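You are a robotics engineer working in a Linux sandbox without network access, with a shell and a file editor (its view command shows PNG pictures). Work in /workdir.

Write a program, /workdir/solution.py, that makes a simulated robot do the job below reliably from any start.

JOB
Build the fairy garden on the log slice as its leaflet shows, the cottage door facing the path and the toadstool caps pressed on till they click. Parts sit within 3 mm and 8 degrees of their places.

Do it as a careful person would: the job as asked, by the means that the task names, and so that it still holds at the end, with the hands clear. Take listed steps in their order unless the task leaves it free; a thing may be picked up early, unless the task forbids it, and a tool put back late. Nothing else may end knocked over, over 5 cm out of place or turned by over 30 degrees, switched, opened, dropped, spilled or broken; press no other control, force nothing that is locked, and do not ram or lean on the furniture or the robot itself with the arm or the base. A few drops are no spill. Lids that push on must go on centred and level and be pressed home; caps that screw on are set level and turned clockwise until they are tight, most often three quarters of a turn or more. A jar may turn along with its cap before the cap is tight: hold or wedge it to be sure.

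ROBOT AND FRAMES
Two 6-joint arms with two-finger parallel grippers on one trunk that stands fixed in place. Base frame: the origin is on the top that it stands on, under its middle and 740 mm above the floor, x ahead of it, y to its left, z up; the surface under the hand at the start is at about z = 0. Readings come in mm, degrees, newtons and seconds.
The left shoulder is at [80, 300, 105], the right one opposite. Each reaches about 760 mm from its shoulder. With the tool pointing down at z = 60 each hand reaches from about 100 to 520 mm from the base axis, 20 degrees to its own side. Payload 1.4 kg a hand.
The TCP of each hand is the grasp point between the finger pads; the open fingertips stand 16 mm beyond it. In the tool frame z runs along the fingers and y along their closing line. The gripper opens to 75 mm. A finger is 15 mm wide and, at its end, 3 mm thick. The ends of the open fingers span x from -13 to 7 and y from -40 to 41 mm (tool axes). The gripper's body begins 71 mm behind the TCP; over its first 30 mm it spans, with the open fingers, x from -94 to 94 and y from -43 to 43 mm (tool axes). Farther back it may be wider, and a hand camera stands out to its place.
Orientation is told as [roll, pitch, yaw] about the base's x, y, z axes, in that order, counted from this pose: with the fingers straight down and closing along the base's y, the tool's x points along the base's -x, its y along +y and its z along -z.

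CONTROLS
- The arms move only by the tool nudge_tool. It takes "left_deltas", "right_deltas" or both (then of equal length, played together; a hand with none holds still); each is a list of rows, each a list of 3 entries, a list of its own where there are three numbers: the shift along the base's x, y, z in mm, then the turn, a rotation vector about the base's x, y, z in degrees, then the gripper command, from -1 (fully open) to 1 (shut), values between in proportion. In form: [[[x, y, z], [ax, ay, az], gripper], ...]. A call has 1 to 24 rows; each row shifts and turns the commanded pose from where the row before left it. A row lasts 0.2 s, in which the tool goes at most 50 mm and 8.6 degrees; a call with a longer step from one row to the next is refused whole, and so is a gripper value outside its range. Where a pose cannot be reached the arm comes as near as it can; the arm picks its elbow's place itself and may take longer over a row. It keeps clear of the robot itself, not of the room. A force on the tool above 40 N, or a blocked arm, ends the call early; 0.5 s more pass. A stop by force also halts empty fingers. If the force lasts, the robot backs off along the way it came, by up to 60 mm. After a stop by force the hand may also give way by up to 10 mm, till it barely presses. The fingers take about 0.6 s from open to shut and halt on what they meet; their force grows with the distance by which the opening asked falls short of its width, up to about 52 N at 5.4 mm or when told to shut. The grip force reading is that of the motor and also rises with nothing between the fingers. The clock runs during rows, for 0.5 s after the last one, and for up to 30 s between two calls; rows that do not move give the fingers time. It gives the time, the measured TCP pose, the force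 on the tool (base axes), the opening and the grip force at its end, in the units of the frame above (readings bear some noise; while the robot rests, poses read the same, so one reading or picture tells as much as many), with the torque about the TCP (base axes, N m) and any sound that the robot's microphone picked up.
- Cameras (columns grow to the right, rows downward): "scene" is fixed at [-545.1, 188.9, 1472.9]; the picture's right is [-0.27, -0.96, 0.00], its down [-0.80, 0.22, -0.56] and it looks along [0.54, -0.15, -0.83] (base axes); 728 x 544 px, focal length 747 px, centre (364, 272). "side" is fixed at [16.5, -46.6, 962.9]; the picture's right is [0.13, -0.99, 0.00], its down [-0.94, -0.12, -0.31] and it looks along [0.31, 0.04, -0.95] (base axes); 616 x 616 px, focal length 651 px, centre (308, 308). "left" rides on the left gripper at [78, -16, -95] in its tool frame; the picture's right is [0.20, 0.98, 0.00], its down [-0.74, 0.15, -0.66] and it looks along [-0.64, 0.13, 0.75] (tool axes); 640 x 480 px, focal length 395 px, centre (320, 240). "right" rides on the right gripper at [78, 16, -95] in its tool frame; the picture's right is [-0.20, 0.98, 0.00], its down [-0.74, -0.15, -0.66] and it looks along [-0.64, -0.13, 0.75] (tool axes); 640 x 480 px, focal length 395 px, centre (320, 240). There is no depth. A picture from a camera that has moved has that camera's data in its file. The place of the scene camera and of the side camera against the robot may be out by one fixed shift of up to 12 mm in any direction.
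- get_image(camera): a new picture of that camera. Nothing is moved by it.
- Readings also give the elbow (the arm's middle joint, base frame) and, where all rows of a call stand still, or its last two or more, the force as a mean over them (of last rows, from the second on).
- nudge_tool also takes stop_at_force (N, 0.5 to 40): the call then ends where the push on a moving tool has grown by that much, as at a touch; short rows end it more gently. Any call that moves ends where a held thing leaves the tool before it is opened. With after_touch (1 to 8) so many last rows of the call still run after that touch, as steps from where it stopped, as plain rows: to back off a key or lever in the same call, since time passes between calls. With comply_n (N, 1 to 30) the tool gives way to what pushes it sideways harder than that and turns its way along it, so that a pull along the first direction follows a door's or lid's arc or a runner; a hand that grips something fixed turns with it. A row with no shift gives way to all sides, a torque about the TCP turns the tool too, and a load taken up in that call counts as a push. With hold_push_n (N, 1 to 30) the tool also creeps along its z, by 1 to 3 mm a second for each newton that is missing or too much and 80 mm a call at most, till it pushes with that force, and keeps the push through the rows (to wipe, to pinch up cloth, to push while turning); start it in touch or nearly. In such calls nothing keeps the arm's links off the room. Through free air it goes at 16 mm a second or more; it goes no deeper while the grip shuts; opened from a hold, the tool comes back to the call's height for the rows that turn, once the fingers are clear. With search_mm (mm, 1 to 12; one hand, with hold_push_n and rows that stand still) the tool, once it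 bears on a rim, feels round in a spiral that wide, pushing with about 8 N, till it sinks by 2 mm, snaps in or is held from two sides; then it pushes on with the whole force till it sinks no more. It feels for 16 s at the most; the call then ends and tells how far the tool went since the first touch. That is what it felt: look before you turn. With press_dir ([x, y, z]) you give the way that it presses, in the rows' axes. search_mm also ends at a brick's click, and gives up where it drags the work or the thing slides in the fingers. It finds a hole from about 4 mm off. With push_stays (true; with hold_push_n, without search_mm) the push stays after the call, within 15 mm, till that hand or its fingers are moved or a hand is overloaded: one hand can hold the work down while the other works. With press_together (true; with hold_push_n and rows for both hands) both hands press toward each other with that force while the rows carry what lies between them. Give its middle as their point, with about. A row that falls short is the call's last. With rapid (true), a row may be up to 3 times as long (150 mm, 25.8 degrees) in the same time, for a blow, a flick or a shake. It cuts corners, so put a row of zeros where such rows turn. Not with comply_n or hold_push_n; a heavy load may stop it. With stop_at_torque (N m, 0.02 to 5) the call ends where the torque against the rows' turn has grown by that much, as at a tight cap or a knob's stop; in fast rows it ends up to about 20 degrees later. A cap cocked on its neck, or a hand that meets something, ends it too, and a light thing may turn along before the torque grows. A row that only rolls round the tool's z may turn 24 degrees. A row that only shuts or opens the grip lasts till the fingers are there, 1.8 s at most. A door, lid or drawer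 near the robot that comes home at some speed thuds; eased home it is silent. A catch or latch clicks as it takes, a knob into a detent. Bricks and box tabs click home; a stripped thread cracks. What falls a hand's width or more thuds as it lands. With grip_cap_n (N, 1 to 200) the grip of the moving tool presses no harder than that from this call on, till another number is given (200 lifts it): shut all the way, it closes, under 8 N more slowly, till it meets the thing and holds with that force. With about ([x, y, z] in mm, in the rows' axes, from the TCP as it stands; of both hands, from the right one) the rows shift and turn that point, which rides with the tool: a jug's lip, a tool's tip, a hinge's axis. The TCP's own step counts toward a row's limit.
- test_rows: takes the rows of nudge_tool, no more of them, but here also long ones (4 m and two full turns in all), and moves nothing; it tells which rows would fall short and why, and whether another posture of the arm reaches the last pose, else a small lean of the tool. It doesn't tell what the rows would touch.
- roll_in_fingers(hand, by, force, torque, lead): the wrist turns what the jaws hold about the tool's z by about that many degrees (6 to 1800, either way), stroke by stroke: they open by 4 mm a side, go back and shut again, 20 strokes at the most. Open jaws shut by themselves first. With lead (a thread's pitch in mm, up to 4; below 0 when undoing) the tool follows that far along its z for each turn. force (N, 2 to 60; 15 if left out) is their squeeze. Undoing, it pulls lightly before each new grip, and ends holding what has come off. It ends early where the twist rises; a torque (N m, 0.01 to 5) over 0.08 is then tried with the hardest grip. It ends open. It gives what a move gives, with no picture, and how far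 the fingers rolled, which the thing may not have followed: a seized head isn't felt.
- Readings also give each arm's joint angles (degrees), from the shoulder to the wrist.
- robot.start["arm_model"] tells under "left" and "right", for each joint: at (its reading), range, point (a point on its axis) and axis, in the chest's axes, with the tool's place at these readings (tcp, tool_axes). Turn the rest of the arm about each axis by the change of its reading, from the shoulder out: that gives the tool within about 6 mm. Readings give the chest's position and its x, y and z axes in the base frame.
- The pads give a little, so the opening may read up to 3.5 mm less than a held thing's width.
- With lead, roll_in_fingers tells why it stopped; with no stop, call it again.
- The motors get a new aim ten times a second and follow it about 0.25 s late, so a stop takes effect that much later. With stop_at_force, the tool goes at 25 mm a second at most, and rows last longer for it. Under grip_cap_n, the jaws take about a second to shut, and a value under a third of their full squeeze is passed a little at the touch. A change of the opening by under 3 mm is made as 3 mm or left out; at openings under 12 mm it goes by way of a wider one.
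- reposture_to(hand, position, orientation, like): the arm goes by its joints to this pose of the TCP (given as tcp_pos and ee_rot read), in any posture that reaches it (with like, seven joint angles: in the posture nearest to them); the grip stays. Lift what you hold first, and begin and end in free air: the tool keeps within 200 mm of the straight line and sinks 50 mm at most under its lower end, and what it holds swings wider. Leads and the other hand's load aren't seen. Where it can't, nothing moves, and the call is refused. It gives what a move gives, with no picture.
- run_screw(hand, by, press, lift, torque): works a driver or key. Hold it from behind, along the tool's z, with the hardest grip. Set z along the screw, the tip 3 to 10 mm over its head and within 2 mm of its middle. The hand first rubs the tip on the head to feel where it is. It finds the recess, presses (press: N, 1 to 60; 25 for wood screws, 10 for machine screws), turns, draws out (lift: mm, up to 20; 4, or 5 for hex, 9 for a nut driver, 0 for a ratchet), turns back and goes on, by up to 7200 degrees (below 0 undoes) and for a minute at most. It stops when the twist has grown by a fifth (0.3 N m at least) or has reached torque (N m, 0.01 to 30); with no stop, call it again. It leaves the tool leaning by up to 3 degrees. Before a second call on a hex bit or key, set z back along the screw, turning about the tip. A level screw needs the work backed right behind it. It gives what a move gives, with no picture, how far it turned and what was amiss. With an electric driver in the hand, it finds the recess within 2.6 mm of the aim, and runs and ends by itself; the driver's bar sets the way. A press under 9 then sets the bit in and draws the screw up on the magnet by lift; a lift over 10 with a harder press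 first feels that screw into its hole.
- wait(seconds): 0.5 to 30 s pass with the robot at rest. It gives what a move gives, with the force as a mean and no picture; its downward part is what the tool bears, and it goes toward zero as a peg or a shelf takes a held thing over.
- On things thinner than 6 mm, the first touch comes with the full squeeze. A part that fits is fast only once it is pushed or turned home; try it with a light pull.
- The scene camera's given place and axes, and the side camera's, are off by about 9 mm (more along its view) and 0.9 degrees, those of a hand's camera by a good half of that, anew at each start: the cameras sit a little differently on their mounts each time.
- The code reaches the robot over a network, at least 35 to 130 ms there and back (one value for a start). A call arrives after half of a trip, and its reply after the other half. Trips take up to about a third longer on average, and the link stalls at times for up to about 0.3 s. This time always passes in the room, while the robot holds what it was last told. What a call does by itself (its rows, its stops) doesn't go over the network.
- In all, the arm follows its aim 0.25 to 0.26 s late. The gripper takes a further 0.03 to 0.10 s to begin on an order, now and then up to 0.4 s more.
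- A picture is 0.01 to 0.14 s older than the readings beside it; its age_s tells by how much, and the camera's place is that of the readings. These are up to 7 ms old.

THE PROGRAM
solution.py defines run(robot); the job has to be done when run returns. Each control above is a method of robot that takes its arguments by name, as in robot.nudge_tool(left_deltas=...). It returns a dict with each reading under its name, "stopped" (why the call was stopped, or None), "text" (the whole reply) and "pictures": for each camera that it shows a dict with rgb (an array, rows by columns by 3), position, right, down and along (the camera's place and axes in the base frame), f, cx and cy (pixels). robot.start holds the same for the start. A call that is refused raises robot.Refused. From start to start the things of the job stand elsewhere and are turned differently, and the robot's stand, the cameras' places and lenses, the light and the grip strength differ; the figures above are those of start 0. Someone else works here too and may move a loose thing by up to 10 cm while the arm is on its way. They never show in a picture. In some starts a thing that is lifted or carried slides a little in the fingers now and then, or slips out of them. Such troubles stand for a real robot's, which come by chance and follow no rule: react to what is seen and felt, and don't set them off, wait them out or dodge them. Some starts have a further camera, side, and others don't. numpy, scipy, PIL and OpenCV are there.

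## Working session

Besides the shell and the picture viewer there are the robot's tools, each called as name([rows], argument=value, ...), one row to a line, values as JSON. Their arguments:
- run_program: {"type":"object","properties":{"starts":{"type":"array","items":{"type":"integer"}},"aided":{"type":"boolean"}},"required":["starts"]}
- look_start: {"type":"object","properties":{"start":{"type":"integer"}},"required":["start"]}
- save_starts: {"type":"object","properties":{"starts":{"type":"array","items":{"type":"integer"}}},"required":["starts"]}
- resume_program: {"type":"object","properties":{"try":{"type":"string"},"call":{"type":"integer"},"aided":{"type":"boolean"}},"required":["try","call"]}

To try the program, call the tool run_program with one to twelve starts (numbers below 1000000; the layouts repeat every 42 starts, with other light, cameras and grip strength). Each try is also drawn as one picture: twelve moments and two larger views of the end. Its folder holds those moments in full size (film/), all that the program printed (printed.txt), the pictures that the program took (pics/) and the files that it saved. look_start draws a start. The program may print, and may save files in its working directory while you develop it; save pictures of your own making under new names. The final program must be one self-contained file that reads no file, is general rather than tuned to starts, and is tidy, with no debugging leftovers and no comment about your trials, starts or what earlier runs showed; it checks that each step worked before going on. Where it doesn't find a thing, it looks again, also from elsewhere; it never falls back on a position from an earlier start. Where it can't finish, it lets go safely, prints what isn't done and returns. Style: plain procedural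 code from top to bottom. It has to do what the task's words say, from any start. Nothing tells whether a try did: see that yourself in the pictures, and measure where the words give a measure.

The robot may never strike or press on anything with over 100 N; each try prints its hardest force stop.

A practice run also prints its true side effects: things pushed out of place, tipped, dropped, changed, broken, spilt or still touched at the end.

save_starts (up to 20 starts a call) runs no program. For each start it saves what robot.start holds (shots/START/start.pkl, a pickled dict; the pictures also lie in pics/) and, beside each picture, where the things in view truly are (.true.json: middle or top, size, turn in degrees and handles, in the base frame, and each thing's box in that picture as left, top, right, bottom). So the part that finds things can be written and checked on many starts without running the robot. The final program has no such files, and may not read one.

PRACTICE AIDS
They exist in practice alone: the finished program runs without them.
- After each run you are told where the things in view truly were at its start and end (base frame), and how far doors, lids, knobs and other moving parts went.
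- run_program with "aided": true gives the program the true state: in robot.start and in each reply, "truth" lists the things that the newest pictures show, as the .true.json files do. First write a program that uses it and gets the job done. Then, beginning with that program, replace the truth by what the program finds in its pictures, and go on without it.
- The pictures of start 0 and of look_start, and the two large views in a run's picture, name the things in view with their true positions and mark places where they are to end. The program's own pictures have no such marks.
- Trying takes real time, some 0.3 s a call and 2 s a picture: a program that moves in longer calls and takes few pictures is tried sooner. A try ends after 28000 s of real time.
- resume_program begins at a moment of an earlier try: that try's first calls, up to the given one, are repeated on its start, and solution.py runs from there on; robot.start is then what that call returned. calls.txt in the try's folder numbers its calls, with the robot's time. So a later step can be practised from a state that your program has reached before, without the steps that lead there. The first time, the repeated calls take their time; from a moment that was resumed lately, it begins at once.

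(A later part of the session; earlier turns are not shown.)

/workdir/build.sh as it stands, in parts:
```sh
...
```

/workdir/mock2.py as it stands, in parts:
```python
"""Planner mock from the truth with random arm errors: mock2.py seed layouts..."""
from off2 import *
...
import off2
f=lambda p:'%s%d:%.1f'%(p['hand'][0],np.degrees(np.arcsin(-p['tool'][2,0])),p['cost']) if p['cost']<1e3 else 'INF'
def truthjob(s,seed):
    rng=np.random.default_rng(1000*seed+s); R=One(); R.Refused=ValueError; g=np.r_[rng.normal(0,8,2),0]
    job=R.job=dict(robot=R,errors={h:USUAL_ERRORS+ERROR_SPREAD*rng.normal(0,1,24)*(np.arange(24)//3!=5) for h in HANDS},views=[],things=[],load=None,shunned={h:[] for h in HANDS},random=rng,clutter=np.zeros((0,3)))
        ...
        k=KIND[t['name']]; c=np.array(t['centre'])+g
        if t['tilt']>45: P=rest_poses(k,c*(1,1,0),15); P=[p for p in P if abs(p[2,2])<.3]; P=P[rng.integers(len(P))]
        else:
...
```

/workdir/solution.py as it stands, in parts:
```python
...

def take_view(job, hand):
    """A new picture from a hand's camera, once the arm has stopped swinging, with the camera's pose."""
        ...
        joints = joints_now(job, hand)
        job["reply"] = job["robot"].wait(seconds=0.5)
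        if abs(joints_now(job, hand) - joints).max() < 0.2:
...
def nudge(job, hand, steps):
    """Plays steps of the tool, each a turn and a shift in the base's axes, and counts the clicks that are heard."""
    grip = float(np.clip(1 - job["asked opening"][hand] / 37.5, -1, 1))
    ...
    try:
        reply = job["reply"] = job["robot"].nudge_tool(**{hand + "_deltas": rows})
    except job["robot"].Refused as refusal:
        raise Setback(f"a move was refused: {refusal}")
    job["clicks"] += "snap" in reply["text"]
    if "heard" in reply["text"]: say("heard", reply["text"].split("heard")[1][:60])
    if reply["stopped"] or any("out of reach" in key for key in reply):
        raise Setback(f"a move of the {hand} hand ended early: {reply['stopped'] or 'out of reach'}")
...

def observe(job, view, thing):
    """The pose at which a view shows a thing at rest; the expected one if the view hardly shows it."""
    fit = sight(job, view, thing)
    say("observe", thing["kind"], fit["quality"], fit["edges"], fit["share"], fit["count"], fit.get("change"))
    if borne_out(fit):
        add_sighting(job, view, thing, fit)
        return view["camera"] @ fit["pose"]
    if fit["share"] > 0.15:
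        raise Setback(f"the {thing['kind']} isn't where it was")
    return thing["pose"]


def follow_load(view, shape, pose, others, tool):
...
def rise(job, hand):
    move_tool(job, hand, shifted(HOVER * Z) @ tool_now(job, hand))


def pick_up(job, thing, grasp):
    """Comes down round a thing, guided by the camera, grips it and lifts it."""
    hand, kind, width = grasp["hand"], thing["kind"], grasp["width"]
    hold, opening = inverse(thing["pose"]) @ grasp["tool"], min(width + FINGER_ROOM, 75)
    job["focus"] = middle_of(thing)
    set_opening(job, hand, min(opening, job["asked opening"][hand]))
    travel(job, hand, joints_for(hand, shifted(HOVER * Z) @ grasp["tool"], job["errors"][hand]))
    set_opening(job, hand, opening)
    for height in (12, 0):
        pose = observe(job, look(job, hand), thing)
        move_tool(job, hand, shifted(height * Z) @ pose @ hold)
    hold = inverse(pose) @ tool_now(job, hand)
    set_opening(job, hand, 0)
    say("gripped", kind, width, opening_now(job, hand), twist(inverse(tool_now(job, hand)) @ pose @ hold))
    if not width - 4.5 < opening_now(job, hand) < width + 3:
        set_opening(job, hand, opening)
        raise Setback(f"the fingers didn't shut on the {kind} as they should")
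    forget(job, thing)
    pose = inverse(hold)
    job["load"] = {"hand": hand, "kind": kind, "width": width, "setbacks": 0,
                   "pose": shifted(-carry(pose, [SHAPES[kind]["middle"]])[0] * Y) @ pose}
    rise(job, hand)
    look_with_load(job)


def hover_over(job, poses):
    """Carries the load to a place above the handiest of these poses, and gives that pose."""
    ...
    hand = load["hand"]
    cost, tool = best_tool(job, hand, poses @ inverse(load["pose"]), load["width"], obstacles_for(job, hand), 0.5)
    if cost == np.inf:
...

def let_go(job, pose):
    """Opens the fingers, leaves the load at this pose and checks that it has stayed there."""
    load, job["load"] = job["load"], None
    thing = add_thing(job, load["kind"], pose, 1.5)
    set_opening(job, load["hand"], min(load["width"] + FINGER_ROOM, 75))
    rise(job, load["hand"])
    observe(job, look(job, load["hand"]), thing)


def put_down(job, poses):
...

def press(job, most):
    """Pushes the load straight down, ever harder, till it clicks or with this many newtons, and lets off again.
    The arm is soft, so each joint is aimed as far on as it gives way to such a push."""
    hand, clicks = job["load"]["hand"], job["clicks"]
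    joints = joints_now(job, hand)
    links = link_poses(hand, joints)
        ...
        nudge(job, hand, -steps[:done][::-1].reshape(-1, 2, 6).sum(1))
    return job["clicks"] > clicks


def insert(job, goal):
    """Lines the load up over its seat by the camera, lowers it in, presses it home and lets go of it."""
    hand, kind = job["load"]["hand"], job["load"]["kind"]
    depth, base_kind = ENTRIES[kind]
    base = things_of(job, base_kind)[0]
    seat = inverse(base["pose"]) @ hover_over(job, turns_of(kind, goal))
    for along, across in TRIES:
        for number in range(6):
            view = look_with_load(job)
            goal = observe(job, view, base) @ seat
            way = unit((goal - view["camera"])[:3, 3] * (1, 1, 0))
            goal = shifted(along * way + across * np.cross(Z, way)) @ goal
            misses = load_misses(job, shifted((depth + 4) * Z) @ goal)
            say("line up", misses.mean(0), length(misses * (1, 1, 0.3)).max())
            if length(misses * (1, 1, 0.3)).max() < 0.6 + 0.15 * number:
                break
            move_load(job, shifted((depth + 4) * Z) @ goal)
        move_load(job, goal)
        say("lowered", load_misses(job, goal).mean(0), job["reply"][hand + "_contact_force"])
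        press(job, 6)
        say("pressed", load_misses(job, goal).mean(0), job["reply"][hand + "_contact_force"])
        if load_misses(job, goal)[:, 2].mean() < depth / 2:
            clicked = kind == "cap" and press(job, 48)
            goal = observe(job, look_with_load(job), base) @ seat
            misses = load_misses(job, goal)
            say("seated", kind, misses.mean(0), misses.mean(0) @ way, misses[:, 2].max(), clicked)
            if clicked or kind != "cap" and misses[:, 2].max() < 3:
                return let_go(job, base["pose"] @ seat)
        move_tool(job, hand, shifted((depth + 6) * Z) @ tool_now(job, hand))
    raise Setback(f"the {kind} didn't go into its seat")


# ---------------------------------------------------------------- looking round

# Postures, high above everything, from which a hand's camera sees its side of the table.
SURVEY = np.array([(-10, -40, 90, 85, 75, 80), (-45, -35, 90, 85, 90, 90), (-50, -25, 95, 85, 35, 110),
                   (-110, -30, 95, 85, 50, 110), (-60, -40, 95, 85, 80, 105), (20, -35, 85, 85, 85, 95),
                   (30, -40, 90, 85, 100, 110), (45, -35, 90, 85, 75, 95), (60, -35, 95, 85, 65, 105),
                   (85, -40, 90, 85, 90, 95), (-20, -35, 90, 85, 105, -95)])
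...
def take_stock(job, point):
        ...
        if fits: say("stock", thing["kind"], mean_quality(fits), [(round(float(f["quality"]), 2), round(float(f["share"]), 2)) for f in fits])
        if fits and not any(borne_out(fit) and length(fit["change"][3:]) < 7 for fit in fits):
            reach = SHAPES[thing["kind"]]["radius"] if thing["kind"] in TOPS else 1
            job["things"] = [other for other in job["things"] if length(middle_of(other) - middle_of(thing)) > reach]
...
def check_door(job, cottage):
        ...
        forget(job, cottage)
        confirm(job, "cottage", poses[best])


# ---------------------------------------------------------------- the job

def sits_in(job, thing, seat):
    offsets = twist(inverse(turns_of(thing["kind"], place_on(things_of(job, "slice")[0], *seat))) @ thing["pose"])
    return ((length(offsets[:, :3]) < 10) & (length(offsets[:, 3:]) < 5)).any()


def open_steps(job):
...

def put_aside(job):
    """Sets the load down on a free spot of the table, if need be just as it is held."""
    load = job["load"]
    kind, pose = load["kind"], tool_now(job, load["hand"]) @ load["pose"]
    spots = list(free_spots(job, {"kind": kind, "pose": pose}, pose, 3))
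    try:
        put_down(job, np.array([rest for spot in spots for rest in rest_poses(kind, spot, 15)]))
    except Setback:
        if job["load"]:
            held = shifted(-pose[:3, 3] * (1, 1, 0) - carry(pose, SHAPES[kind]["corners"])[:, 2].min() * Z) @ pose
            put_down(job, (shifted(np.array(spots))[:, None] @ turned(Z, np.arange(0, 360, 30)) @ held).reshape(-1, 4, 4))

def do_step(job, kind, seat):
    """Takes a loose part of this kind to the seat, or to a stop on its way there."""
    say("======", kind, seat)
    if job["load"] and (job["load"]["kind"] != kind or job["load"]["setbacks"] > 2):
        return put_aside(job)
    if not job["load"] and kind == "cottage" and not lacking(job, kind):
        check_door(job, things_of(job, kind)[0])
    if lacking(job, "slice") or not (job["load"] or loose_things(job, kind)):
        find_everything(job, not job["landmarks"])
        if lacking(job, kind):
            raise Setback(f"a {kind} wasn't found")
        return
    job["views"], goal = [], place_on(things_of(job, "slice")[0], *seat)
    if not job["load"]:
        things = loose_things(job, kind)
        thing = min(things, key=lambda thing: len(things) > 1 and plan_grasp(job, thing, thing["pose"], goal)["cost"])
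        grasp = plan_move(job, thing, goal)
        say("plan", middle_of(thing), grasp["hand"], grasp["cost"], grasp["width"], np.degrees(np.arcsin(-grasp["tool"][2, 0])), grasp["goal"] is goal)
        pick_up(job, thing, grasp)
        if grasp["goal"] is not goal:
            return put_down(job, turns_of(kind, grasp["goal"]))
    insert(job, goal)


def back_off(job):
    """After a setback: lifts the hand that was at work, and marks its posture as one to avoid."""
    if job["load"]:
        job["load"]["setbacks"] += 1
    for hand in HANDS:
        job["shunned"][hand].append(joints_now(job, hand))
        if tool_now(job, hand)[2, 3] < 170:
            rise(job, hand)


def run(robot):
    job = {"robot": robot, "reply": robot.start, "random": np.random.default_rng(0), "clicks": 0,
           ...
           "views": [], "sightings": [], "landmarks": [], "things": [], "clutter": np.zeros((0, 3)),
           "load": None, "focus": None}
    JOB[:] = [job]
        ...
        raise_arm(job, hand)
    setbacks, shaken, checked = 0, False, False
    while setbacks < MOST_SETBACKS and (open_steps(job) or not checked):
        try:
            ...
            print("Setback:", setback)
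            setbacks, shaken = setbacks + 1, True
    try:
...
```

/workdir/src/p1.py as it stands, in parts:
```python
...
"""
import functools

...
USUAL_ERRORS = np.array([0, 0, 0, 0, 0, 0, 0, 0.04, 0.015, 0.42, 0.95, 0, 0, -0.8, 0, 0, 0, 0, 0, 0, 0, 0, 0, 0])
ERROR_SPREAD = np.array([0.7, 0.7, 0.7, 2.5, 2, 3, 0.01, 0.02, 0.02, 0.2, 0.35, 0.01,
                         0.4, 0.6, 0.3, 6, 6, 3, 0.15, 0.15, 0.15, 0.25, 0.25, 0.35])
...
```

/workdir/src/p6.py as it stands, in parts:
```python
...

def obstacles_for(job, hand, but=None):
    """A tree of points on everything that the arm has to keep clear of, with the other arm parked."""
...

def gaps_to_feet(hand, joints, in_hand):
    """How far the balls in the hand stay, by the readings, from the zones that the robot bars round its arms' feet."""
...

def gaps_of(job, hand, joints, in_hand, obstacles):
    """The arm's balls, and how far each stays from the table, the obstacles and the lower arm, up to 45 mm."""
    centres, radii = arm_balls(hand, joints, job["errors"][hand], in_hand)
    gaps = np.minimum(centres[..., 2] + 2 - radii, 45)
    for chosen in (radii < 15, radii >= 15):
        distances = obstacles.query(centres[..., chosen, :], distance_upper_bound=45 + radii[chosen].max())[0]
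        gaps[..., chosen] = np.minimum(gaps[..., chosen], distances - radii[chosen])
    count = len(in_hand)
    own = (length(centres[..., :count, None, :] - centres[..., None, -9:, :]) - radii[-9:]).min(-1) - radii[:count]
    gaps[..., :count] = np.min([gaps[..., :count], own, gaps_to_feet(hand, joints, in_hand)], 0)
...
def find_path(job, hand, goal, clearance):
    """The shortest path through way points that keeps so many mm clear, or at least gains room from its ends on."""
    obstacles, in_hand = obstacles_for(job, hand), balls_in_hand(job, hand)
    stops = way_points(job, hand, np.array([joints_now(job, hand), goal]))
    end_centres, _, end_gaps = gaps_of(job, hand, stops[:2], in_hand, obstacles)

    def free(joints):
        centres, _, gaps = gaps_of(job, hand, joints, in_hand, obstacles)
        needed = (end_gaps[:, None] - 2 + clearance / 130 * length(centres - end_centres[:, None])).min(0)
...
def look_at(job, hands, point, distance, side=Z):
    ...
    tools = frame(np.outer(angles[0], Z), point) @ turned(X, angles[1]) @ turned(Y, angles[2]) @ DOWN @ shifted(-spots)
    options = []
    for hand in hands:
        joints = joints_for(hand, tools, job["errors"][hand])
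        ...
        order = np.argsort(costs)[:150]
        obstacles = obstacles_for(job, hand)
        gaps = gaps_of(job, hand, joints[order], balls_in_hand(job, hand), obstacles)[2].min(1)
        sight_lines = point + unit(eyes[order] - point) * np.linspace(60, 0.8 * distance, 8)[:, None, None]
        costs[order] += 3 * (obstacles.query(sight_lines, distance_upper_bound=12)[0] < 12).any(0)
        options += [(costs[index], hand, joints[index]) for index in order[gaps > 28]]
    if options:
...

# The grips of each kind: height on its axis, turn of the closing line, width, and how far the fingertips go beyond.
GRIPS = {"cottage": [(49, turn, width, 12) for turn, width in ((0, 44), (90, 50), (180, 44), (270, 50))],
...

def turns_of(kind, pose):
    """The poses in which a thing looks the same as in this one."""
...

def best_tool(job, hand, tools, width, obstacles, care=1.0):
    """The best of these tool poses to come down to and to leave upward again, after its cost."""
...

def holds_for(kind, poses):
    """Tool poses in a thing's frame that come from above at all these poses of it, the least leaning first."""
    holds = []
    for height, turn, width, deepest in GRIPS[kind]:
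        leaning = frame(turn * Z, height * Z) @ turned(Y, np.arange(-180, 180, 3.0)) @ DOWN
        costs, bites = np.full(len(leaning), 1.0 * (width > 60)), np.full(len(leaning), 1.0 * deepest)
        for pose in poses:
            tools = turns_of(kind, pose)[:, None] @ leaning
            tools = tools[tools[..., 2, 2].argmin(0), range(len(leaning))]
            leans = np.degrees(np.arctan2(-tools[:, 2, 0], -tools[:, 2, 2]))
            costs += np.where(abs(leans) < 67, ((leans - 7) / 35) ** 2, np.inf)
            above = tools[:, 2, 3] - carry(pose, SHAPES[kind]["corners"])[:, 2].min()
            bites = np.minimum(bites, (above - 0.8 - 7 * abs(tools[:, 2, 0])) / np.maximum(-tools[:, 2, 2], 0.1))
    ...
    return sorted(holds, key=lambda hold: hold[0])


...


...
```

```bash
cd /workdir && python - <<'E'
from ed import *
func('p6','obstacles_for','''
def shell_of(balls):
    return (balls[:, None, :3] + balls[:, None, 3:] * SPHERE).reshape(-1, 3)


def obstacles_for(job, but=None):
    """A tree of points on everything that stands on the table."""
    skins = [carry(thing["pose"], SHAPES[thing["kind"]]["skin"]) for thing in job["things"] if thing is not but]
    return cKDTree(np.concatenate([shell_of(MAST_BALLS[:9]), job["clutter"], *skins]), balanced_tree=False)


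@functools.cache
def rest_of_robot(hand):
    """A tree of points on the mast and on the other arm, parked."""
    centres, radii = arm_balls(OTHER[hand], PARK, NO_ERRORS, hand_balls(OTHER[hand], 75)[::2])
    return cKDTree(shell_of(np.concatenate([np.c_[centres, radii][:-2], MAST_BALLS])))


def gaps_to(tree, centres, radii):
    """How far balls stay from the points of a tree, up to 45 mm."""
    gaps = np.empty(centres.shape[:-1])
    for chosen in (radii < 15, radii >= 15):
        gaps[..., chosen] = tree.query(centres[..., chosen, :], distance_upper_bound=45 + radii[chosen].max())[0]
    return np.minimum(gaps - radii, 45)
''')
func('p6','gaps_to_feet','''
def gaps_to_robot(hand, joints, in_hand):
    """How far the arm's balls stay from where the robot, going by its readings, won't let them go."""
    centres, radii = arm_balls(hand, joints, NO_ERRORS, in_hand)
    count = len(in_hand)
    radii[:count] -= 6 * (in_hand[:, 0] > 60)
    gaps = gaps_to(rest_of_robot(hand), centres, radii)
    x, y, z = np.moveaxis(abs(centres[..., :count, :]) - SHOULDER["left"] * (0, 1, 0), -1, 0)
    zones = [np.maximum(np.hypot(centres[..., :count, 0] - SHOULDER["left"][0], y * depth / width) - depth, z - top)
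             for depth, width, top in FOOT_ZONES]
    upper_arm = (length(centres[..., :count, None, :] - centres[..., None, -9:-3, :]) - radii[-9:-3]).min(-1)
    gaps[..., :count] = np.minimum(gaps[..., :count], np.min([upper_arm, *zones], 0) - radii[:count])
    return gaps
''')
func('p6','gaps_of','''
def gaps_of(job, hand, joints, in_hand, obstacles):
    """The arm's balls, and how far each surely stays from the table, the obstacles and the rest of the robot."""
    centres, radii = arm_balls(hand, joints, job["errors"][hand], in_hand)
    doubts = np.minimum(0.035 * length((centres - centres[..., :1, :]) * 1), 8)
    gaps = np.minimum(centres[..., 2] + 2 - radii, gaps_to(obstacles, centres, radii)) - doubts
    gaps = np.minimum(gaps, gaps_to_robot(hand, joints, in_hand))
    return centres[..., :-3, :], radii[:-3], gaps[..., :-3]
''')
sub('p6','''    doubts = np.minimum(0.035 * length((centres - centres[..., :1, :]) * 1), 8)
''','''    doubts = np.append(0.03 * np.hypot(in_hand[:, 0], in_hand[:, 2] - FINGERTIP), np.full(len(radii) - len(in_hand), 8))
''')
sub('p1','ERROR_SPREAD = np','NO_ERRORS = np.zeros(24)\nERROR_SPREAD = np')
sub('p6','obstacles, in_hand = obstacles_for(job, hand), balls','obstacles, in_hand = obstacles_for(job), balls')
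sub('p6','''        obstacles = obstacles_for(job, hand)
''','')
sub('p6','''    options = []
    for hand in hands:''','''    options, obstacles = [], obstacles_for(job)
    for hand in hands:''')
sub('p6','order[gaps > 28]','order[gaps > 21]')
s=open('src/p6.py').read(); a=s.index('# The grips of each kind'); b=s.index('def turns_of')
s=s[:a]+'''# The grips of each kind: height on its axis, turn of the closing line, width, how far the fingertips go beyond that
# point, and the cost of a grip that is less sure.
GRIPS = {"cottage": [(height, turn * Z, width, bite, cost) for turn, width in ((0, 44), (90, 50), (180, 44), (270, 50))
                     for height, bite, cost in ((49, 12, 0), (54, 3, 1.5))],
         "roof": [(23, 0 * Z, 54.6, 12, 0), (12, 90 * Z, 66.8, 3, 1), (29, 0 * Z, 54.6, 3, 1.5)],
         "pot": [(28, 0 * Z, 16.5, 12, 0), (31, 0 * Z, 17, 3, 1.5)],
         "stem": [(30, 0 * Z, 16, 12, 0), (35, 0 * Z, 15, 3, 1.5), (18, 0 * Z, 16.5, 12, 2),
                  (23.5, 90 * X, 47, 12, 2), (23.5, -90 * X, 47, 12, 2)],
         "cap": [(6.5, 0 * Z, 32, 4.5, 0)], "lantern": [(68, 0 * Z, 15.5, 12, 0)],
         "fence": [(33, 90 * Z, 52, 12, 0), (36, 0 * Z, 6.8, 12, 0)],
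         "arch": [(53, 90 * Z, 52, 12, 0), (76, 0 * Z, 10, 7, 0)]}
FINGERTIP = 16
HOVER = 42


'''+s[b:]
open('src/p6.py','w').write(s)
func('p6','best_tool','''
def best_tool(job, hand, tools, opening, obstacles):
    """The best of these tool poses to come down to and to leave upward again, after its cost."""
    joints = joints_for(hand, shifted(np.outer((0, 14, HOVER), Z))[:, None] @ tools, job["errors"][hand])
    room = joint_room(joints).min(0)
    able = np.flatnonzero((room > 2) & (abs(tools[:, 2, 1]) < 0.12) & (np.ptp(joints, axis=0).max(1) < 35))
    if not len(able):
        return np.inf, None
    _, radii, gaps = gaps_of(job, hand, joints[:, able], hand_balls(hand, opening), obstacles)
    gaps = gaps.min(0)
    costs = np.exp(1 - gaps / (0.7 + radii / 6).clip(max=5)) @ radii.clip(max=25) / 12 + 2 * np.exp(-room[able] / 8)
    costs[gaps.min(1) < 0] = np.inf
    sight_lines = carry(tools[able], np.linspace((3, 0, 16), CAMERA_MOUNT[hand][:3, 3], 12))
    costs += 2 * (obstacles.query(sight_lines[:, 2:], distance_upper_bound=6)[0] < 6).any(1)
    for shunned in job["shunned"][hand]:
        costs += 5 * np.exp(-length(joints[0, able] - shunned) / 20)
    return costs.min(), tools[able[costs.argmin()]]
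''')
func('p6','holds_for','''
def holds_for(kind, poses):
    """Tool poses in a thing's frame that come from above at all these poses of it, the cheapest first."""
    holds = []
    for height, turn, width, deepest, doubt in GRIPS[kind]:
        leaning = frame(turn, height * Z) @ turned(Y, np.arange(-180, 180, 3.0) if turn[0] == 0 else [0]) @ DOWN
        costs, bites = np.full(len(leaning), 1.0 * doubt), np.full(len(leaning), 1.0 * deepest)
        for pose in poses:
            tools = turns_of(kind, pose)[:, None] @ leaning
            tools = tools[tools[..., 2, 2].argmin(0), range(len(leaning))]
            leans = np.degrees(np.arctan2(-tools[:, 2, 0], -tools[:, 2, 2]))
            costs += np.where((abs(leans) < 67) & (abs(tools[:, 2, 1]) < 0.5), ((leans - 7) / 35) ** 2, np.inf)
            above = tools[:, 2, 3] - carry(pose, SHAPES[kind]["corners"])[:, 2].min()
            bites = np.minimum(bites, (above - 0.8 - 7 * abs(tools[:, 2, 0])) / np.maximum(-tools[:, 2, 2], 0.1))
        holds += [{"cost": cost + (deepest - bite) / 8, "hold": hold @ shifted((bite - FINGERTIP) * Z), "width": width,
                   "opening": min(width + 8 + deepest / 2, 75)}
                  for cost, bite, hold in zip(costs, bites, leaning) if cost < np.inf]
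    return sorted(holds, key=lambda hold: hold["cost"])
''')
func('p6','plan_grasp','''
def plan_grasp(job, thing, start, goal, ceiling=np.inf):
    """The cheapest grasp with which one hand could take a thing from start to goal; none unless under the ceiling."""
    kind, best, obstacles = thing["kind"], {"cost": ceiling}, obstacles_for(job, thing)
    for hold in holds_for(kind, (start, goal)):
        for hand in HANDS:
            cost, tools = hold["cost"], []
            for pose in (start, goal):
                if cost < best["cost"] - 0.3:
                    more, tool = best_tool(job, hand, turns_of(kind, pose) @ hold["hold"], hold["opening"], obstacles)
                    cost, tools = cost + more, tools + [tool]
            if len(tools) == 2 and cost < best["cost"]:
                best = {**hold, "cost": cost, "hand": hand, "tool": tools[0], "goal": goal}
    return best
''')
sub('p6','obstacles_for(job, "left", thing)','obstacles_for(job, thing)')
s=open('mock2.py').read().replace("rng.normal(0,8,2)","rng.normal(0,7,2)"); open('mock2.py','w').write(s)
E
(python mock2.py 0 $(seq 0 20) & python mock2.py 0 $(seq 21 41); wait)
```

```text
22 7s stem[191.  56.] l-35:9.4
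24 7s pot[347. 411.] l35:4.9 | stem[742. 270.] l53:6.2 | cap[722. 374.] FAIL
4 21s stem[161. 373.] FAIL
27 10s pot[326.  85.] l41:6.3 > r17:0.6
8 10s stem[125. 326.] r56:12.3
12 9s stem[124. 270.] FAIL
37 17s stem[211. 225.] l-14:4.2 > r-29:6.4
38 16s stem[320. 307.] l-5:2.1 > r-32:5.5
15 21s cott[ 147. -280.] FAIL
41 5s arch[ 598. -208.] r62:6.5
17 4s pot[696. 458.] l50:5.8 | cap[772. 425.] FAIL
19 23s stem[123. 240.] FAIL | stem[187. 226.] l17:2.7 > l-29:6.2
```

```bash
cd /workdir && cat > t3.py <<'E'
from mock2 import *
def diag(job,t,top=2):
    k=t['kind']; ob=obstacles_for(job,t)
    for hand in HANDS:
        R=[]
        for H in holds_for(k,(t['pose'],)):
            tools=turns_of(k,t['pose'])@H['hold']
            joints = joints_for(hand, shifted(np.outer((0, 14, HOVER), Z))[:, None] @ tools, job["errors"][hand])
            room = joint_room(joints).min(0)
            able = np.flatnonzero((room > 2) & (abs(tools[:, 2, 1]) < 0.12) & (np.ptp(joints, axis=0).max(1) < 35))
            if len(able):
                ih = hand_balls(hand, H['opening'])
                c, radii, r = gaps_of(job, hand, joints[:, able], ih, ob)
                b=r.min((0,2)).argmax(); h,i=np.unravel_index(r[:,b].argmin(),r[:,b].shape)
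                d,n=ob.query(c[h,b,i]); g=r[h,b,i]; d2,n2=rest_of_robot(hand).query(c[h,b,i])
                why='robot at %s'%c[h,b,i].round() if abs(gaps_to_robot(hand,joints[h,able[b]],ih)[i]-g)<.01 else 'table' if c[h,b,i,2]+2<d else 'obst%s'%ob.data[n].round()
                R.append((g,'%s lean %.0f w%d gaps %s ball %s %s q%s'%(hand[0],np.degrees(np.arcsin(-tools[able[b]][2,0])),H['width'],r[:,b].min(1).round(1),ih[i].round() if i<len(ih) else i-len(ih),why,joints[0,able[b]].round().astype(int))))
        for r,s in sorted(R)[::-1][:top]: print('    ',s)
if __name__=='__main__':
  for s,k,xy in ((4,'stem',(161,373)),(12,'stem',(124,271)),(15,'cottage',(146,-281)),(19,'stem',(123,241)),(24,'cap',(722,374))):
    job=truthjob(s,0); t=min(things_of(job,k),key=lambda t:length(middle_of(t)[:2]-xy)); print(s,k,middle_of(t).round(),t['pose'][:3,2].round(1)); diag(job,t)
E
python t3.py; python - <<'E'
from tr import things
for s in (4,19,22,37,38,24,27): print(s,[(t['name'],t['centre'],t['yaw'],t['tilt']) for t in things(s) if t['tilt']>30 and ('stem' in t['name'] or 'pot' in t['name'])])
E
```

```text
4 stem [161. 373.   8.] [ 1.   0.3 -0.1]
     l lean 30 w47 gaps [-2.1  1.6  1.5] ball [-38. -42. -59.  12.] obst[218. 388.  81.] q[-14 -30 152  63 122  93]
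     l lean -15 w47 gaps [-2.5  1.1  2.3] ball [-15.  33.  -5.   3.] obst[199. 363.  16.] q[  3 -25 154  59 105 -70]
     r lean 60 w47 gaps [-34.  -20.   -4.9] ball [  87.   18. -105.   22.] table q[ 75  64  50  14  63 -13]
12 stem [124. 270.  24.] [0. 0. 1.]
     l lean -15 w15 gaps [-2.7 -3.3 -4.3] ball [ 5. 14. 14.  2.] robot at [120. 285.  77.] q[ 15 -19 141  74  89  13]
     l lean -12 w15 gaps [-3.  -3.5 -4.5] ball [ 5. 14. 14.  2.] robot at [120. 285.  77.] q[ 15 -22 142  74  90  13]
     r lean -45 w15 gaps [-6.2 -4.5  5. ] ball [  5. -14.  14.   2.] robot at [112. 262.  37.] q[ 68  60  52  58  45 112]
     r lean -42 w15 gaps [-6.5 -4.7  5. ] ball [  5. -14.  14.   2.] robot at [112. 262.  37.] q[ 69  60  49  61  48 111]
15 cottage [ 147. -280.   30.] [0. 0. 1.]
     l lean -63 w44 gaps [-13.  -13.    2.3] ball [-80.  30. -78.  16.] obst[ 225. -188.   29.] q[ 65  68  45  48  31 105]
     l lean -60 w44 gaps [-14.3 -14.4   7.4] ball [-80.  30. -78.  16.] obst[ 225. -188.   34.] q[ 65  68  42  52  33 104]
     r lean 27 w44 gaps [-21.6 -20.2 -18.7] ball [ -8.   0. -78.  16.] robot at [ 119. -299.  139.] q[ -2 -61 149  77  73 -31]
     r lean 30 w44 gaps [-23.7 -18.7 -15.1] ball [ -8.   0. -78.  16.] robot at [ 115. -301.  137.] q[ -8 -63 150  78  69 -37]
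19 stem [123. 240.  24.] [0. 0. 1.]
     l lean -21 w15 gaps [-2.4  0.8  6.6] ball [ 5. 14. 14.  2.] robot at [123. 255.  36.] q[ 27  -7 137  75  84  12]
     l lean -18 w15 gaps [-2.7 -0.   6.1] ball [ 5. 14. 14.  2.] robot at [122. 255.  35.] q[ 27 -11 138  74  84  13]
     r lean -42 w15 gaps [-4.4 -4.2 11.4] ball [  5. -14.  14.   2.] robot at [112. 230.  37.] q[ 68  57  56  61  46 105]
     r lean -39 w15 gaps [-4.6 -4.4 11.3] ball [  5. -14.  14.   2.] robot at [112. 230.  37.] q[ 69  57  54  63  49 105]
24 cap [722. 374.  10.] [0. 0. 1.]
     l lean 48 w32 gaps [-2.2  8.9 22.1] ball [  87.  -18. -105.   22.] table q[-6 64 44 25 87  3]
     l lean 51 w32 gaps [-9.7  4.3 20.6] ball [  87.  -18. -105.   22.] table q[-9 62 48 21 73 -9]
4 [('toadstool stem', [166.0, 374.0, 8.0], -78.0, 93)]
19 [('toadstool stem', [190.0, 219.0, 8.0], 92.0, 93)]
22 [('toadstool stem', [201.0, 64.0, 8.0], -104.0, 93)]
37 [('toadstool stem', [205.0, 228.0, 8.0], 83.0, 93)]
38 [('toadstool stem', [310.0, 306.0, 8.0], 68.0, 93)]
24 [('chimney pot', [338.0, 409.0, 8.0], -95.0, 87)]
27 [('chimney pot', [317.0, 80.0, 8.0], -83.0, 87)]
```

```bash
cd /workdir && python - <<'E'
from ed import *
func('p6','gaps_of','''
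def gaps_to_things(job, hand, joints, in_hand, obstacles):
    """The arm's balls, and how far each surely stays from the table and the obstacles."""
    centres, radii = arm_balls(hand, joints, job["errors"][hand], in_hand)
    doubts = np.append(0.03 * np.hypot(in_hand[:, 0], in_hand[:, 2] - FINGERTIP), np.full(len(radii) - len(in_hand), 8))
    return centres, radii, np.minimum(centres[..., 2] + 2 - radii, gaps_to(obstacles, centres, radii)) - doubts


def gaps_of(job, hand, joints, in_hand, obstacles):
    """The centres of the arm's balls, and how far each stays from everything."""
    centres, _, gaps = gaps_to_things(job, hand, joints, in_hand, obstacles)
    return centres[..., :-3, :], np.minimum(gaps, gaps_to_robot(hand, joints, in_hand))[..., :-3]
''')
sub('p6','end_centres, _, end_gaps = gaps_of','end_centres, end_gaps = gaps_of')
sub('p6','centres, _, gaps = gaps_of(job, hand, joints, in_hand, obstacles)','centres, gaps = gaps_of(job, hand, joints, in_hand, obstacles)')
sub('p6','obstacles)[2].min(1)','obstacles)[1].min(1)')
func('p6','best_tool','''
def best_tool(job, hand, tools, opening, obstacles):
    """The best of these tool poses to come down to and to leave upward again, after its cost."""
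    tools = tools[(tools[:, 2, 2] < -0.35) & (abs(tools[:, 2, 1]) < 0.45)]
    joints = joints_for(hand, shifted(np.outer((0, 14, HOVER), Z))[:, None] @ tools, job["errors"][hand])
    room = joint_room(joints).min(0)
    able = (room > 2) & (np.ptp(joints, axis=0).max(1) < 35)
    if not able.any():
        return np.inf, None
    tools, joints, in_hand = tools[able], joints[:, able], hand_balls(hand, opening)
    _, radii, gaps = gaps_to_things(job, hand, joints, in_hand, obstacles)
    gaps, radii = gaps.min(0)[:, :-3], radii[:-3].clip(max=25)
    own_gaps = gaps_to_robot(hand, joints, in_hand)[..., :-3].min((0, 2))
    costs = np.exp(1 - gaps / (0.7 + radii / 6)) @ radii / 12 + 5 * np.exp(-own_gaps / 5)
    costs += 2 * np.exp(-room[able] / 8) + (tools[:, 2, 1] / 0.3) ** 2
    costs[(gaps.min(1) < 0) | (own_gaps < -4)] = np.inf
    sight_lines = carry(tools, np.linspace((3, 0, 16), CAMERA_MOUNT[hand][:3, 3], 12))
    costs += 2 * (obstacles.query(sight_lines[:, 2:], distance_upper_bound=6)[0] < 6).any(1)
    for shunned in job["shunned"][hand]:
        costs += 5 * np.exp(-length(joints[0] - shunned) / 20)
    return costs.min(), tools[costs.argmin()]
''')
func('p6','holds_for','''
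def holds_for(kind, poses):
    """Tool poses in a thing's frame that come from above at all these poses of it, the cheapest first.

    In a tight spot the fingers may meet a thing askew; it then rights itself between them as they shut."""
    holds = []
    for height, turn, width, deepest, doubt in GRIPS[kind]:
        grip = frame(turn, height * Z)
        leaning = grip @ turned(Y, np.arange(-180, 180, 3.0) if turn[0] == 0 else [0]) @ DOWN
        costs, bites = np.full(len(leaning), 1.0 * doubt), np.full(len(leaning), 1.0 * deepest)
        for pose in poses:
            tools = turns_of(kind, pose)[:, None] @ leaning
            tools = tools[tools[..., 2, 2].argmin(0), range(len(leaning))]
            leans = np.degrees(np.arctan2(-tools[:, 2, 0], -tools[:, 2, 2]))
            costs += np.where((abs(leans) < 67) & (abs(tools[:, 2, 1]) < 0.2), ((leans - 7) / 35) ** 2, np.inf)
            above = tools[:, 2, 3] - carry(pose, SHAPES[kind]["corners"])[:, 2].min()
            bites = np.minimum(bites, (above - 0.8 - 7 * abs(tools[:, 2, 0])) / np.maximum(-tools[:, 2, 2], 0.1))
        for skew in (0, -11, 11, -22, 22) if kind in ("cottage", "pot", "stem") and turn[0] == 0 else (0,):
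            holds += [{"cost": cost + (deepest - bite) / 8 + abs(skew) ** 0.3, "width": width,
                       "hold": hold @ shifted((bite - FINGERTIP) * Z), "skew": grip @ turned(X, skew) @ inverse(grip),
                       "opening": min(width + 8 + deepest / 2 + abs(skew) / 7, 75)}
                      for cost, bite, hold in list(zip(costs, bites, leaning))[::2 if skew else 1] if cost < np.inf]
    return sorted(holds, key=lambda hold: hold["cost"])
''')
func('p6','plan_grasp','''
def plan_grasp(job, thing, start, goal, known, ceiling=np.inf):
    """The cheapest grasp with which one hand could take a thing from start to goal; none unless under the ceiling."""
    kind, best, obstacles = thing["kind"], {"cost": ceiling}, obstacles_for(job, thing)
    for hold in holds_for(kind, (start, goal)):
        for hand in HANDS:
            cost, tools = hold["cost"], []
            for pose, tool in ((start, hold["skew"] @ hold["hold"]), (goal, hold["hold"])):
                if cost < best["cost"] - 0.3:
                    key = hand, (pose @ tool).tobytes(), hold["opening"]
                    if key not in known:
                        known[key] = best_tool(job, hand, turns_of(kind, pose) @ tool, hold["opening"], obstacles)
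                    cost, tools = cost + known[key][0], tools + [known[key][1]]
            if len(tools) == 2 and cost < best["cost"]:
                best = {**hold, "cost": cost, "hand": hand, "tool": tools[0], "goal": goal}
    return best
''')
sub('p6','''    kind, start = thing["kind"], thing["pose"]
    best = plan_grasp(job, thing, start, goal)''','''    kind, start, known = thing["kind"], thing["pose"], {}
    best = plan_grasp(job, thing, start, goal, known)''')
sub('p6','stop, goal, total - 1)','stop, goal, known, total - 1)')
sub('p6','start, stop, total - second','start, stop, known, total - second')
s=open('mock2.py').read()
s=s.replace("P=P[rng.integers(len(P))]","P=max(P,key=lambda p:p[:2,2]@[np.sin(np.radians(t['yaw'])),-np.cos(np.radians(t['yaw']))])").replace("np.degrees(np.arcsin(-p['tool'][2,0])),p['cost'])","np.degrees(np.arcsin(-p['tool'][2,0])),'s'*(abs(p['skew'][1,2])+abs(p['skew'][0,2])>.1),p['cost'])").replace("'%s%d:%.1f'","'%s%d%s:%.1f'").replace(">4: out",">5: out")
open('mock2.py','w').write(s)
E
(python mock2.py 0 $(seq 0 20) & python mock2.py 0 $(seq 21 41); wait)
```

```text
Traceback (most recent call last):
  File "/workdir/mock2.py", line 29, in <module>
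    p=plan_move(job,t,goal); o+=' '+f(p)
                                    ~^^^
  File "/workdir/mock2.py", line 5, in <lambda>
    f=lambda p:'%s%d%s:%.1f'%(p['hand'][0],np.degrees(np.arcsin(-p['tool'][2,0])),'s'*(abs(p['skew'][1,2])+abs(p['skew'][0,2])>.1),p['cost']) if p['cost']<1e3 else 'INF'
                                                                                  ~~~^^~~~~~~~~~~~~~~~~~~~~~~~~~~~~~~~~~~~~~~~~~~~
TypeError: can't multiply sequence by non-int of type 'numpy.bool'
Traceback (most recent call last):
  File "/workdir/mock2.py", line 29, in <module>
    p=plan_move(job,t,goal); o+=' '+f(p)
                                    ~^^^
  File "/workdir/mock2.py", line 5, in <lambda>
    f=lambda p:'%s%d%s:%.1f'%(p['hand'][0],np.degrees(np.arcsin(-p['tool'][2,0])),'s'*(abs(p['skew'][1,2])+abs(p['skew'][0,2])>.1),p['cost']) if p['cost']<1e3 else 'INF'
                                                                                  ~~~^^~~~~~~~~~~~~~~~~~~~~~~~~~~~~~~~~~~~~~~~~~~~
TypeError: can't multiply sequence by non-int of type 'numpy.bool'
```

```bash
cd /workdir && sed -i "s/'s'\*(abs/'s'*int(abs/" mock2.py; (python mock2.py 0 $(seq 0 20) & python mock2.py 0 $(seq 21 41); wait); echo;  (python mock2.py 1 $(seq 0 20) & python mock2.py 1 $(seq 21 41); wait)
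```

```text
22 15s stem[191.  56.] l-8:2.0 > l-32:5.6
24 7s stem[742. 270.] l53:6.2 | cap[722. 374.] FAIL
4 19s stem[161. 373.] l20s:7.0 > l41:5.8
8 9s stem[125. 326.] r56:11.5
12 8s stem[124. 270.] l0s:12.4
37 14s stem[211. 225.] l17:2.6 > r-32:5.2
15 15s cott[ 147. -280.] l-29s:6.5 > r14:0.5
17 4s pot[696. 458.] l50:5.8 | cap[772. 425.] FAIL
41 5s arch[ 598. -208.] r62:6.4
19 24s stem[123. 240.] l5s:12.7 | stem[187. 226.] l-5:2.3 > l-32:5.6

3 11s cott[ 125. -375.] r-5s:6.2
24 7s stem[730. 267.] l50:5.7
4 23s stem[166. 374.] l20s:5.5 > l-32:5.1
8 9s stem[134. 328.] l-26:6.9
37 16s stem[210. 219.] l20:2.1 > r41:5.3
38 11s stem[307. 295.] l8:1.4 > r-32:5.1
15 12s cott[ 148. -279.] r-11s:7.5
17 4s pot[696. 440.] l50:5.6 | cap[772. 407.] FAIL
41 7s arch[ 610. -208.] FAIL
19 19s stem[184. 221.] l-5:2.0 > l38:5.7
```

```bash
cd /workdir && python - <<'E'
from ed import *
sub('p5','''def take_view(job, hand):''','''def take_in(job, reply):
    """Keeps the robot's newest reply, and counts the clicks that it has heard."""
    job["reply"] = reply
    job["clicks"] += "snap" in reply["text"]
    if "heard" in reply["text"]: say("heard", reply["text"].split("heard")[1][:60])


def take_view(job, hand):''')
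sub('p5','''job["reply"] = job["robot"].wait(seconds=0.5)''','''take_in(job, job["robot"].wait(seconds=0.5))''')
sub('p6',''', and counts the clicks that are heard."""''','''."""''')
sub('p6','reply = job["reply"] = job["robot"]','reply = job["robot"]')
sub('p6','''    job["clicks"] += "snap" in reply["text"]
    if "heard" in reply["text"]: say("heard", reply["text"].split("heard")[1][:60])
''','''    take_in(job, reply)
''')
sub('p6','def best_tool(job, hand, tools, opening, obstacles):','def best_tool(job, hand, tools, opening, obstacles, slack=0):')
sub('p6','(gaps.min(1) < 0) | (own_gaps < -4)','(gaps.min(1) < -slack) | (own_gaps < -4 - slack)')
func('p7','observe','''
def observe(job, view, thing):
    """The pose at which a view shows a thing at rest; the expected one if the view hardly shows it."""
    fit = sight(job, view, thing)
    say("observe", thing["kind"], fit["quality"], fit["edges"], fit["share"], fit["count"], fit.get("change"))
    if borne_out(fit):
        add_sighting(job, view, thing, fit)
        return view["camera"] @ fit["pose"]
    if fit["share"] > 0.15 and fit["count"] >= 25:
        raise Setback(f"the {thing['kind']} isn't where it was")
    return thing["pose"]
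''')
func('p7','pick_up','''
def pick_up(job, thing, grasp):
    """Comes down round a thing, guided by the camera, grips it and lifts it."""
    hand, kind, width, opening = grasp["hand"], thing["kind"], grasp["width"], grasp["opening"]
    hold = inverse(thing["pose"]) @ grasp["tool"]
    job["focus"] = middle_of(thing)
    set_opening(job, hand, opening)
    travel(job, hand, joints_for(hand, shifted(HOVER * Z) @ grasp["tool"], job["errors"][hand]))
    for height in (12, 0):
        pose = observe(job, look(job, hand), thing)
        move_tool(job, hand, shifted(height * Z) @ pose @ hold)
    held = inverse(tool_now(job, hand)) @ pose @ hold @ inverse(grasp["hold"])
    set_opening(job, hand, 0)
    say("gripped", kind, width, opening_now(job, hand), twist(held @ grasp["hold"]))
    if not width - 4.5 < opening_now(job, hand) < width + 3:
        set_opening(job, hand, opening)
        raise Setback(f"the fingers didn't shut on the {kind} as they should")
    forget(job, thing)
    job["load"] = {"hand": hand, "kind": kind, "opening": opening, "setbacks": 0,
                   "pose": shifted(-carry(held, [SHAPES[kind]["middle"]])[0] * Y) @ held}
    rise(job, hand)
    look_with_load(job)
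''')
sub('p7','load["width"], obstacles_for(job, hand), 0.5)','load["opening"], obstacles_for(job), 2)')
func('p7','let_go','''
def let_go(job, pose):
    """Opens the fingers, leaves the load at this pose and checks that it has stayed there."""
    load, job["load"], job["views"] = job["load"], None, []
    thing = add_thing(job, load["kind"], pose, 1.5)
    set_opening(job, load["hand"], load["opening"])
    rise(job, load["hand"])
    observe(job, look(job, load["hand"]), thing)
''')
sub('p7','def press(job, most):','def press(job, most, clicks):')
sub('p7','''    hand, clicks = job["load"]["hand"], job["clicks"]
''','''    hand = job["load"]["hand"]
''')
sub('p7','''sum(1))
    return job["clicks"] > clicks
''','''sum(1))
''')
func('p7','insert','''
def insert(job, goal):
    """Lines the load up over its seat by the camera, lowers it in and presses it home. Gives its pose there."""
    hand, kind, clicks = job["load"]["hand"], job["load"]["kind"], job["clicks"]
    depth, base_kind = ENTRIES[kind]
    base = things_of(job, base_kind)[0]
    if base_kind != "slice":
        goal = shifted((goal - base["pose"])[2, 3] * Z) @ base["pose"]
    seat = inverse(base["pose"]) @ hover_over(job, turns_of(kind, goal))
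    for along, across in TRIES:
        for number in range(6):
            view = look_with_load(job)
            goal = observe(job, view, base) @ seat
            way = unit((goal - view["camera"])[:3, 3] * (1, 1, 0))
            goal = shifted(along * way + across * np.cross(Z, way)) @ goal
            misses = load_misses(job, shifted((depth + 4) * Z) @ goal)
            say("line up", misses.mean(0), length(misses * (1, 1, 0.3)).max())
            if length(misses * (1, 1, 0.3)).max() < 0.6 + 0.15 * number:
                break
            move_load(job, shifted((depth + 4) * Z) @ goal)
        move_load(job, goal)
        say("lowered", load_misses(job, goal).mean(0), job["reply"][hand + "_contact_force"])
        press(job, 6, clicks)
        say("pressed", load_misses(job, goal).mean(0), job["reply"][hand + "_contact_force"])
        if load_misses(job, goal)[:, 2].mean() < depth / 2:
            if kind == "cap":
                press(job, 48, clicks)
                if job["clicks"] > clicks:
                    return base["pose"] @ seat
            else:
                goal = observe(job, look_with_load(job), base) @ seat
                misses = load_misses(job, goal)
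                say("seated", kind, misses.mean(0), misses.mean(0) @ way, misses[:, 2].max())
                if misses[:, 2].max() < 3:
                    return base["pose"] @ seat
        move_tool(job, hand, shifted((depth + 6) * Z) @ tool_now(job, hand))
    raise Setback(f"the {kind} didn't go into its seat")
''')
sub('p8','''        if fits and not any(borne_out(fit) and length(fit["change"][3:]) < 7 for fit in fits):
''','''        if fits and not any(map(borne_out, fits)):
''')
sub('p8','''        confirm(job, "cottage", poses[best])
''','''        confirm(job, "cottage", poses[best])
    for cottage in things_of(job, "cottage"):
        cottage["door seen"] = True
''')
sub('p8','''def sits_in(job, thing, seat):
''','''def sits_in(job, thing, seat):
    """Whether a part is in this seat. A cap is only so once it has clicked."""
    if thing["kind"] == "cap" and seat not in job["pressed seats"]:
        return False
''')
func('p8','put_aside','''
def put_aside(job):
    """Sets the load down on a free spot of the table, upright if the grasp allows it."""
    load = job["load"]
    kind, pose = load["kind"], tool_now(job, load["hand"]) @ load["pose"]
    spots = free_spots(job, {"kind": kind, "pose": pose}, pose, 5)
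    poses = np.concatenate([turns_of(kind, rest) for spot in spots for rest in rest_poses(kind, spot, 30)])
    upright = poses[poses[:, 2, 2] > 0.99]
    put_down(job, upright if handiest(job, upright)[0] < 8 else poses)
''')
func('p7','hover_over','''
def handiest(job, poses):
    """The best tool pose that gives the load one of these poses, after its cost."""
    load = job["load"]
    return best_tool(job, load["hand"], poses @ inverse(load["pose"]), load["opening"], obstacles_for(job), 2)


def hover_over(job, poses):
    """Carries the load to a place above the handiest of these poses, and gives that pose."""
    load = job["load"]
    cost, tool = handiest(job, poses)
    if cost == np.inf:
        load["setbacks"] += 2
        raise Setback(f"the {load['kind']} can't be put there as it is held")
    job["focus"] = (tool @ load["pose"])[:3, 3]
    travel(job, load["hand"], joints_for(load["hand"], shifted(HOVER * Z) @ tool, job["errors"][load["hand"]]))
    return tool @ load["pose"]
''')
func('p8','do_step','''
def do_step(job, kind, seat):
    """Does the next thing that it takes to get a part of this kind into the seat."""
    say("======", kind, seat)
    cottages = [cottage for cottage in things_of(job, "cottage") if "door seen" not in cottage]
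    if job["load"] and (job["load"]["kind"] != kind or job["load"]["setbacks"] > 2):
        put_aside(job)
    elif lacking(job, "slice") or not (job["load"] or loose_things(job, kind)):
        find_everything(job, not job["landmarks"])
        if lacking(job, "slice") or not (job["load"] or loose_things(job, kind)) and lacking(job, kind):
            raise Setback(f"a {kind} wasn't found")
    elif job["load"]:
        pose = insert(job, place_on(things_of(job, "slice")[0], *seat))
        job["pressed seats"].add(seat)
        let_go(job, pose)
    elif cottages:
        check_door(job, cottages[0])
    else:
        job["views"], goal, things = [], place_on(things_of(job, "slice")[0], *seat), loose_things(job, kind)
        thing = min(things, key=lambda thing: len(things) > 1 and plan_grasp(job, thing, thing["pose"], goal, {}, 5)["cost"])
        grasp = plan_move(job, thing, goal)
        say("plan", middle_of(thing), grasp["hand"], grasp["cost"], grasp["width"], np.degrees(np.arcsin(-grasp["tool"][2, 0])), twist(grasp["skew"])[:3], grasp["goal"] is goal)
        pick_up(job, thing, grasp)
        if grasp["goal"] is not goal:
            put_down(job, turns_of(kind, grasp["goal"]))
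''')
func('p8','back_off','''
def back_off(job):
    """After a setback: lifts the hand that was at work as far as it goes, and marks its posture as one to avoid."""
    if job["load"]:
        job["load"]["setbacks"] += 1
    for hand in HANDS:
        job["shunned"][hand].append(joints_now(job, hand))
        if tool_now(job, hand)[2, 3] < 170:
            with contextlib.suppress(Setback):
                rise(job, hand)
''')
sub('p1','import functools','import contextlib\nimport functools')
sub('p7','''    move_tool(job, hand, shifted(HOVER * Z) @ tool_now(job, hand))
''','''    """Lifts the tool straight up to hovering height, or as far as the arm reaches."""
    tools = shifted(np.outer(np.linspace(0, HOVER, 8), Z)) @ tool_now(job, hand)
    able = np.cumprod(joint_room(joints_for(hand, tools, job["errors"][hand])) > 0.5).sum()
    move_tool(job, hand, tools[max(able - 1, 0)])
''')
sub('p8','"load": None, "focus": None}','"load": None, "focus": None, "pressed seats": set()}')
sub('p8','''    setbacks, shaken, checked = 0, False, False
    while setbacks < MOST_SETBACKS and (open_steps(job) or not checked):''','''    setbacks, shaken, checked = collections.Counter(), False, False
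    while setbacks[len(job["pressed seats"])] < MOST_SETBACKS and (open_steps(job) or not checked):''')
sub('p8','''            setbacks, shaken = setbacks + 1, True''','''            setbacks[len(job["pressed seats"])] += 1
            shaken = True''')
sub('p1','import contextlib','import collections\nimport contextlib')
E
./build.sh; python -m pyflakes solution.py 2>/dev/null | head
```

```text
1773 ../solution.py
```

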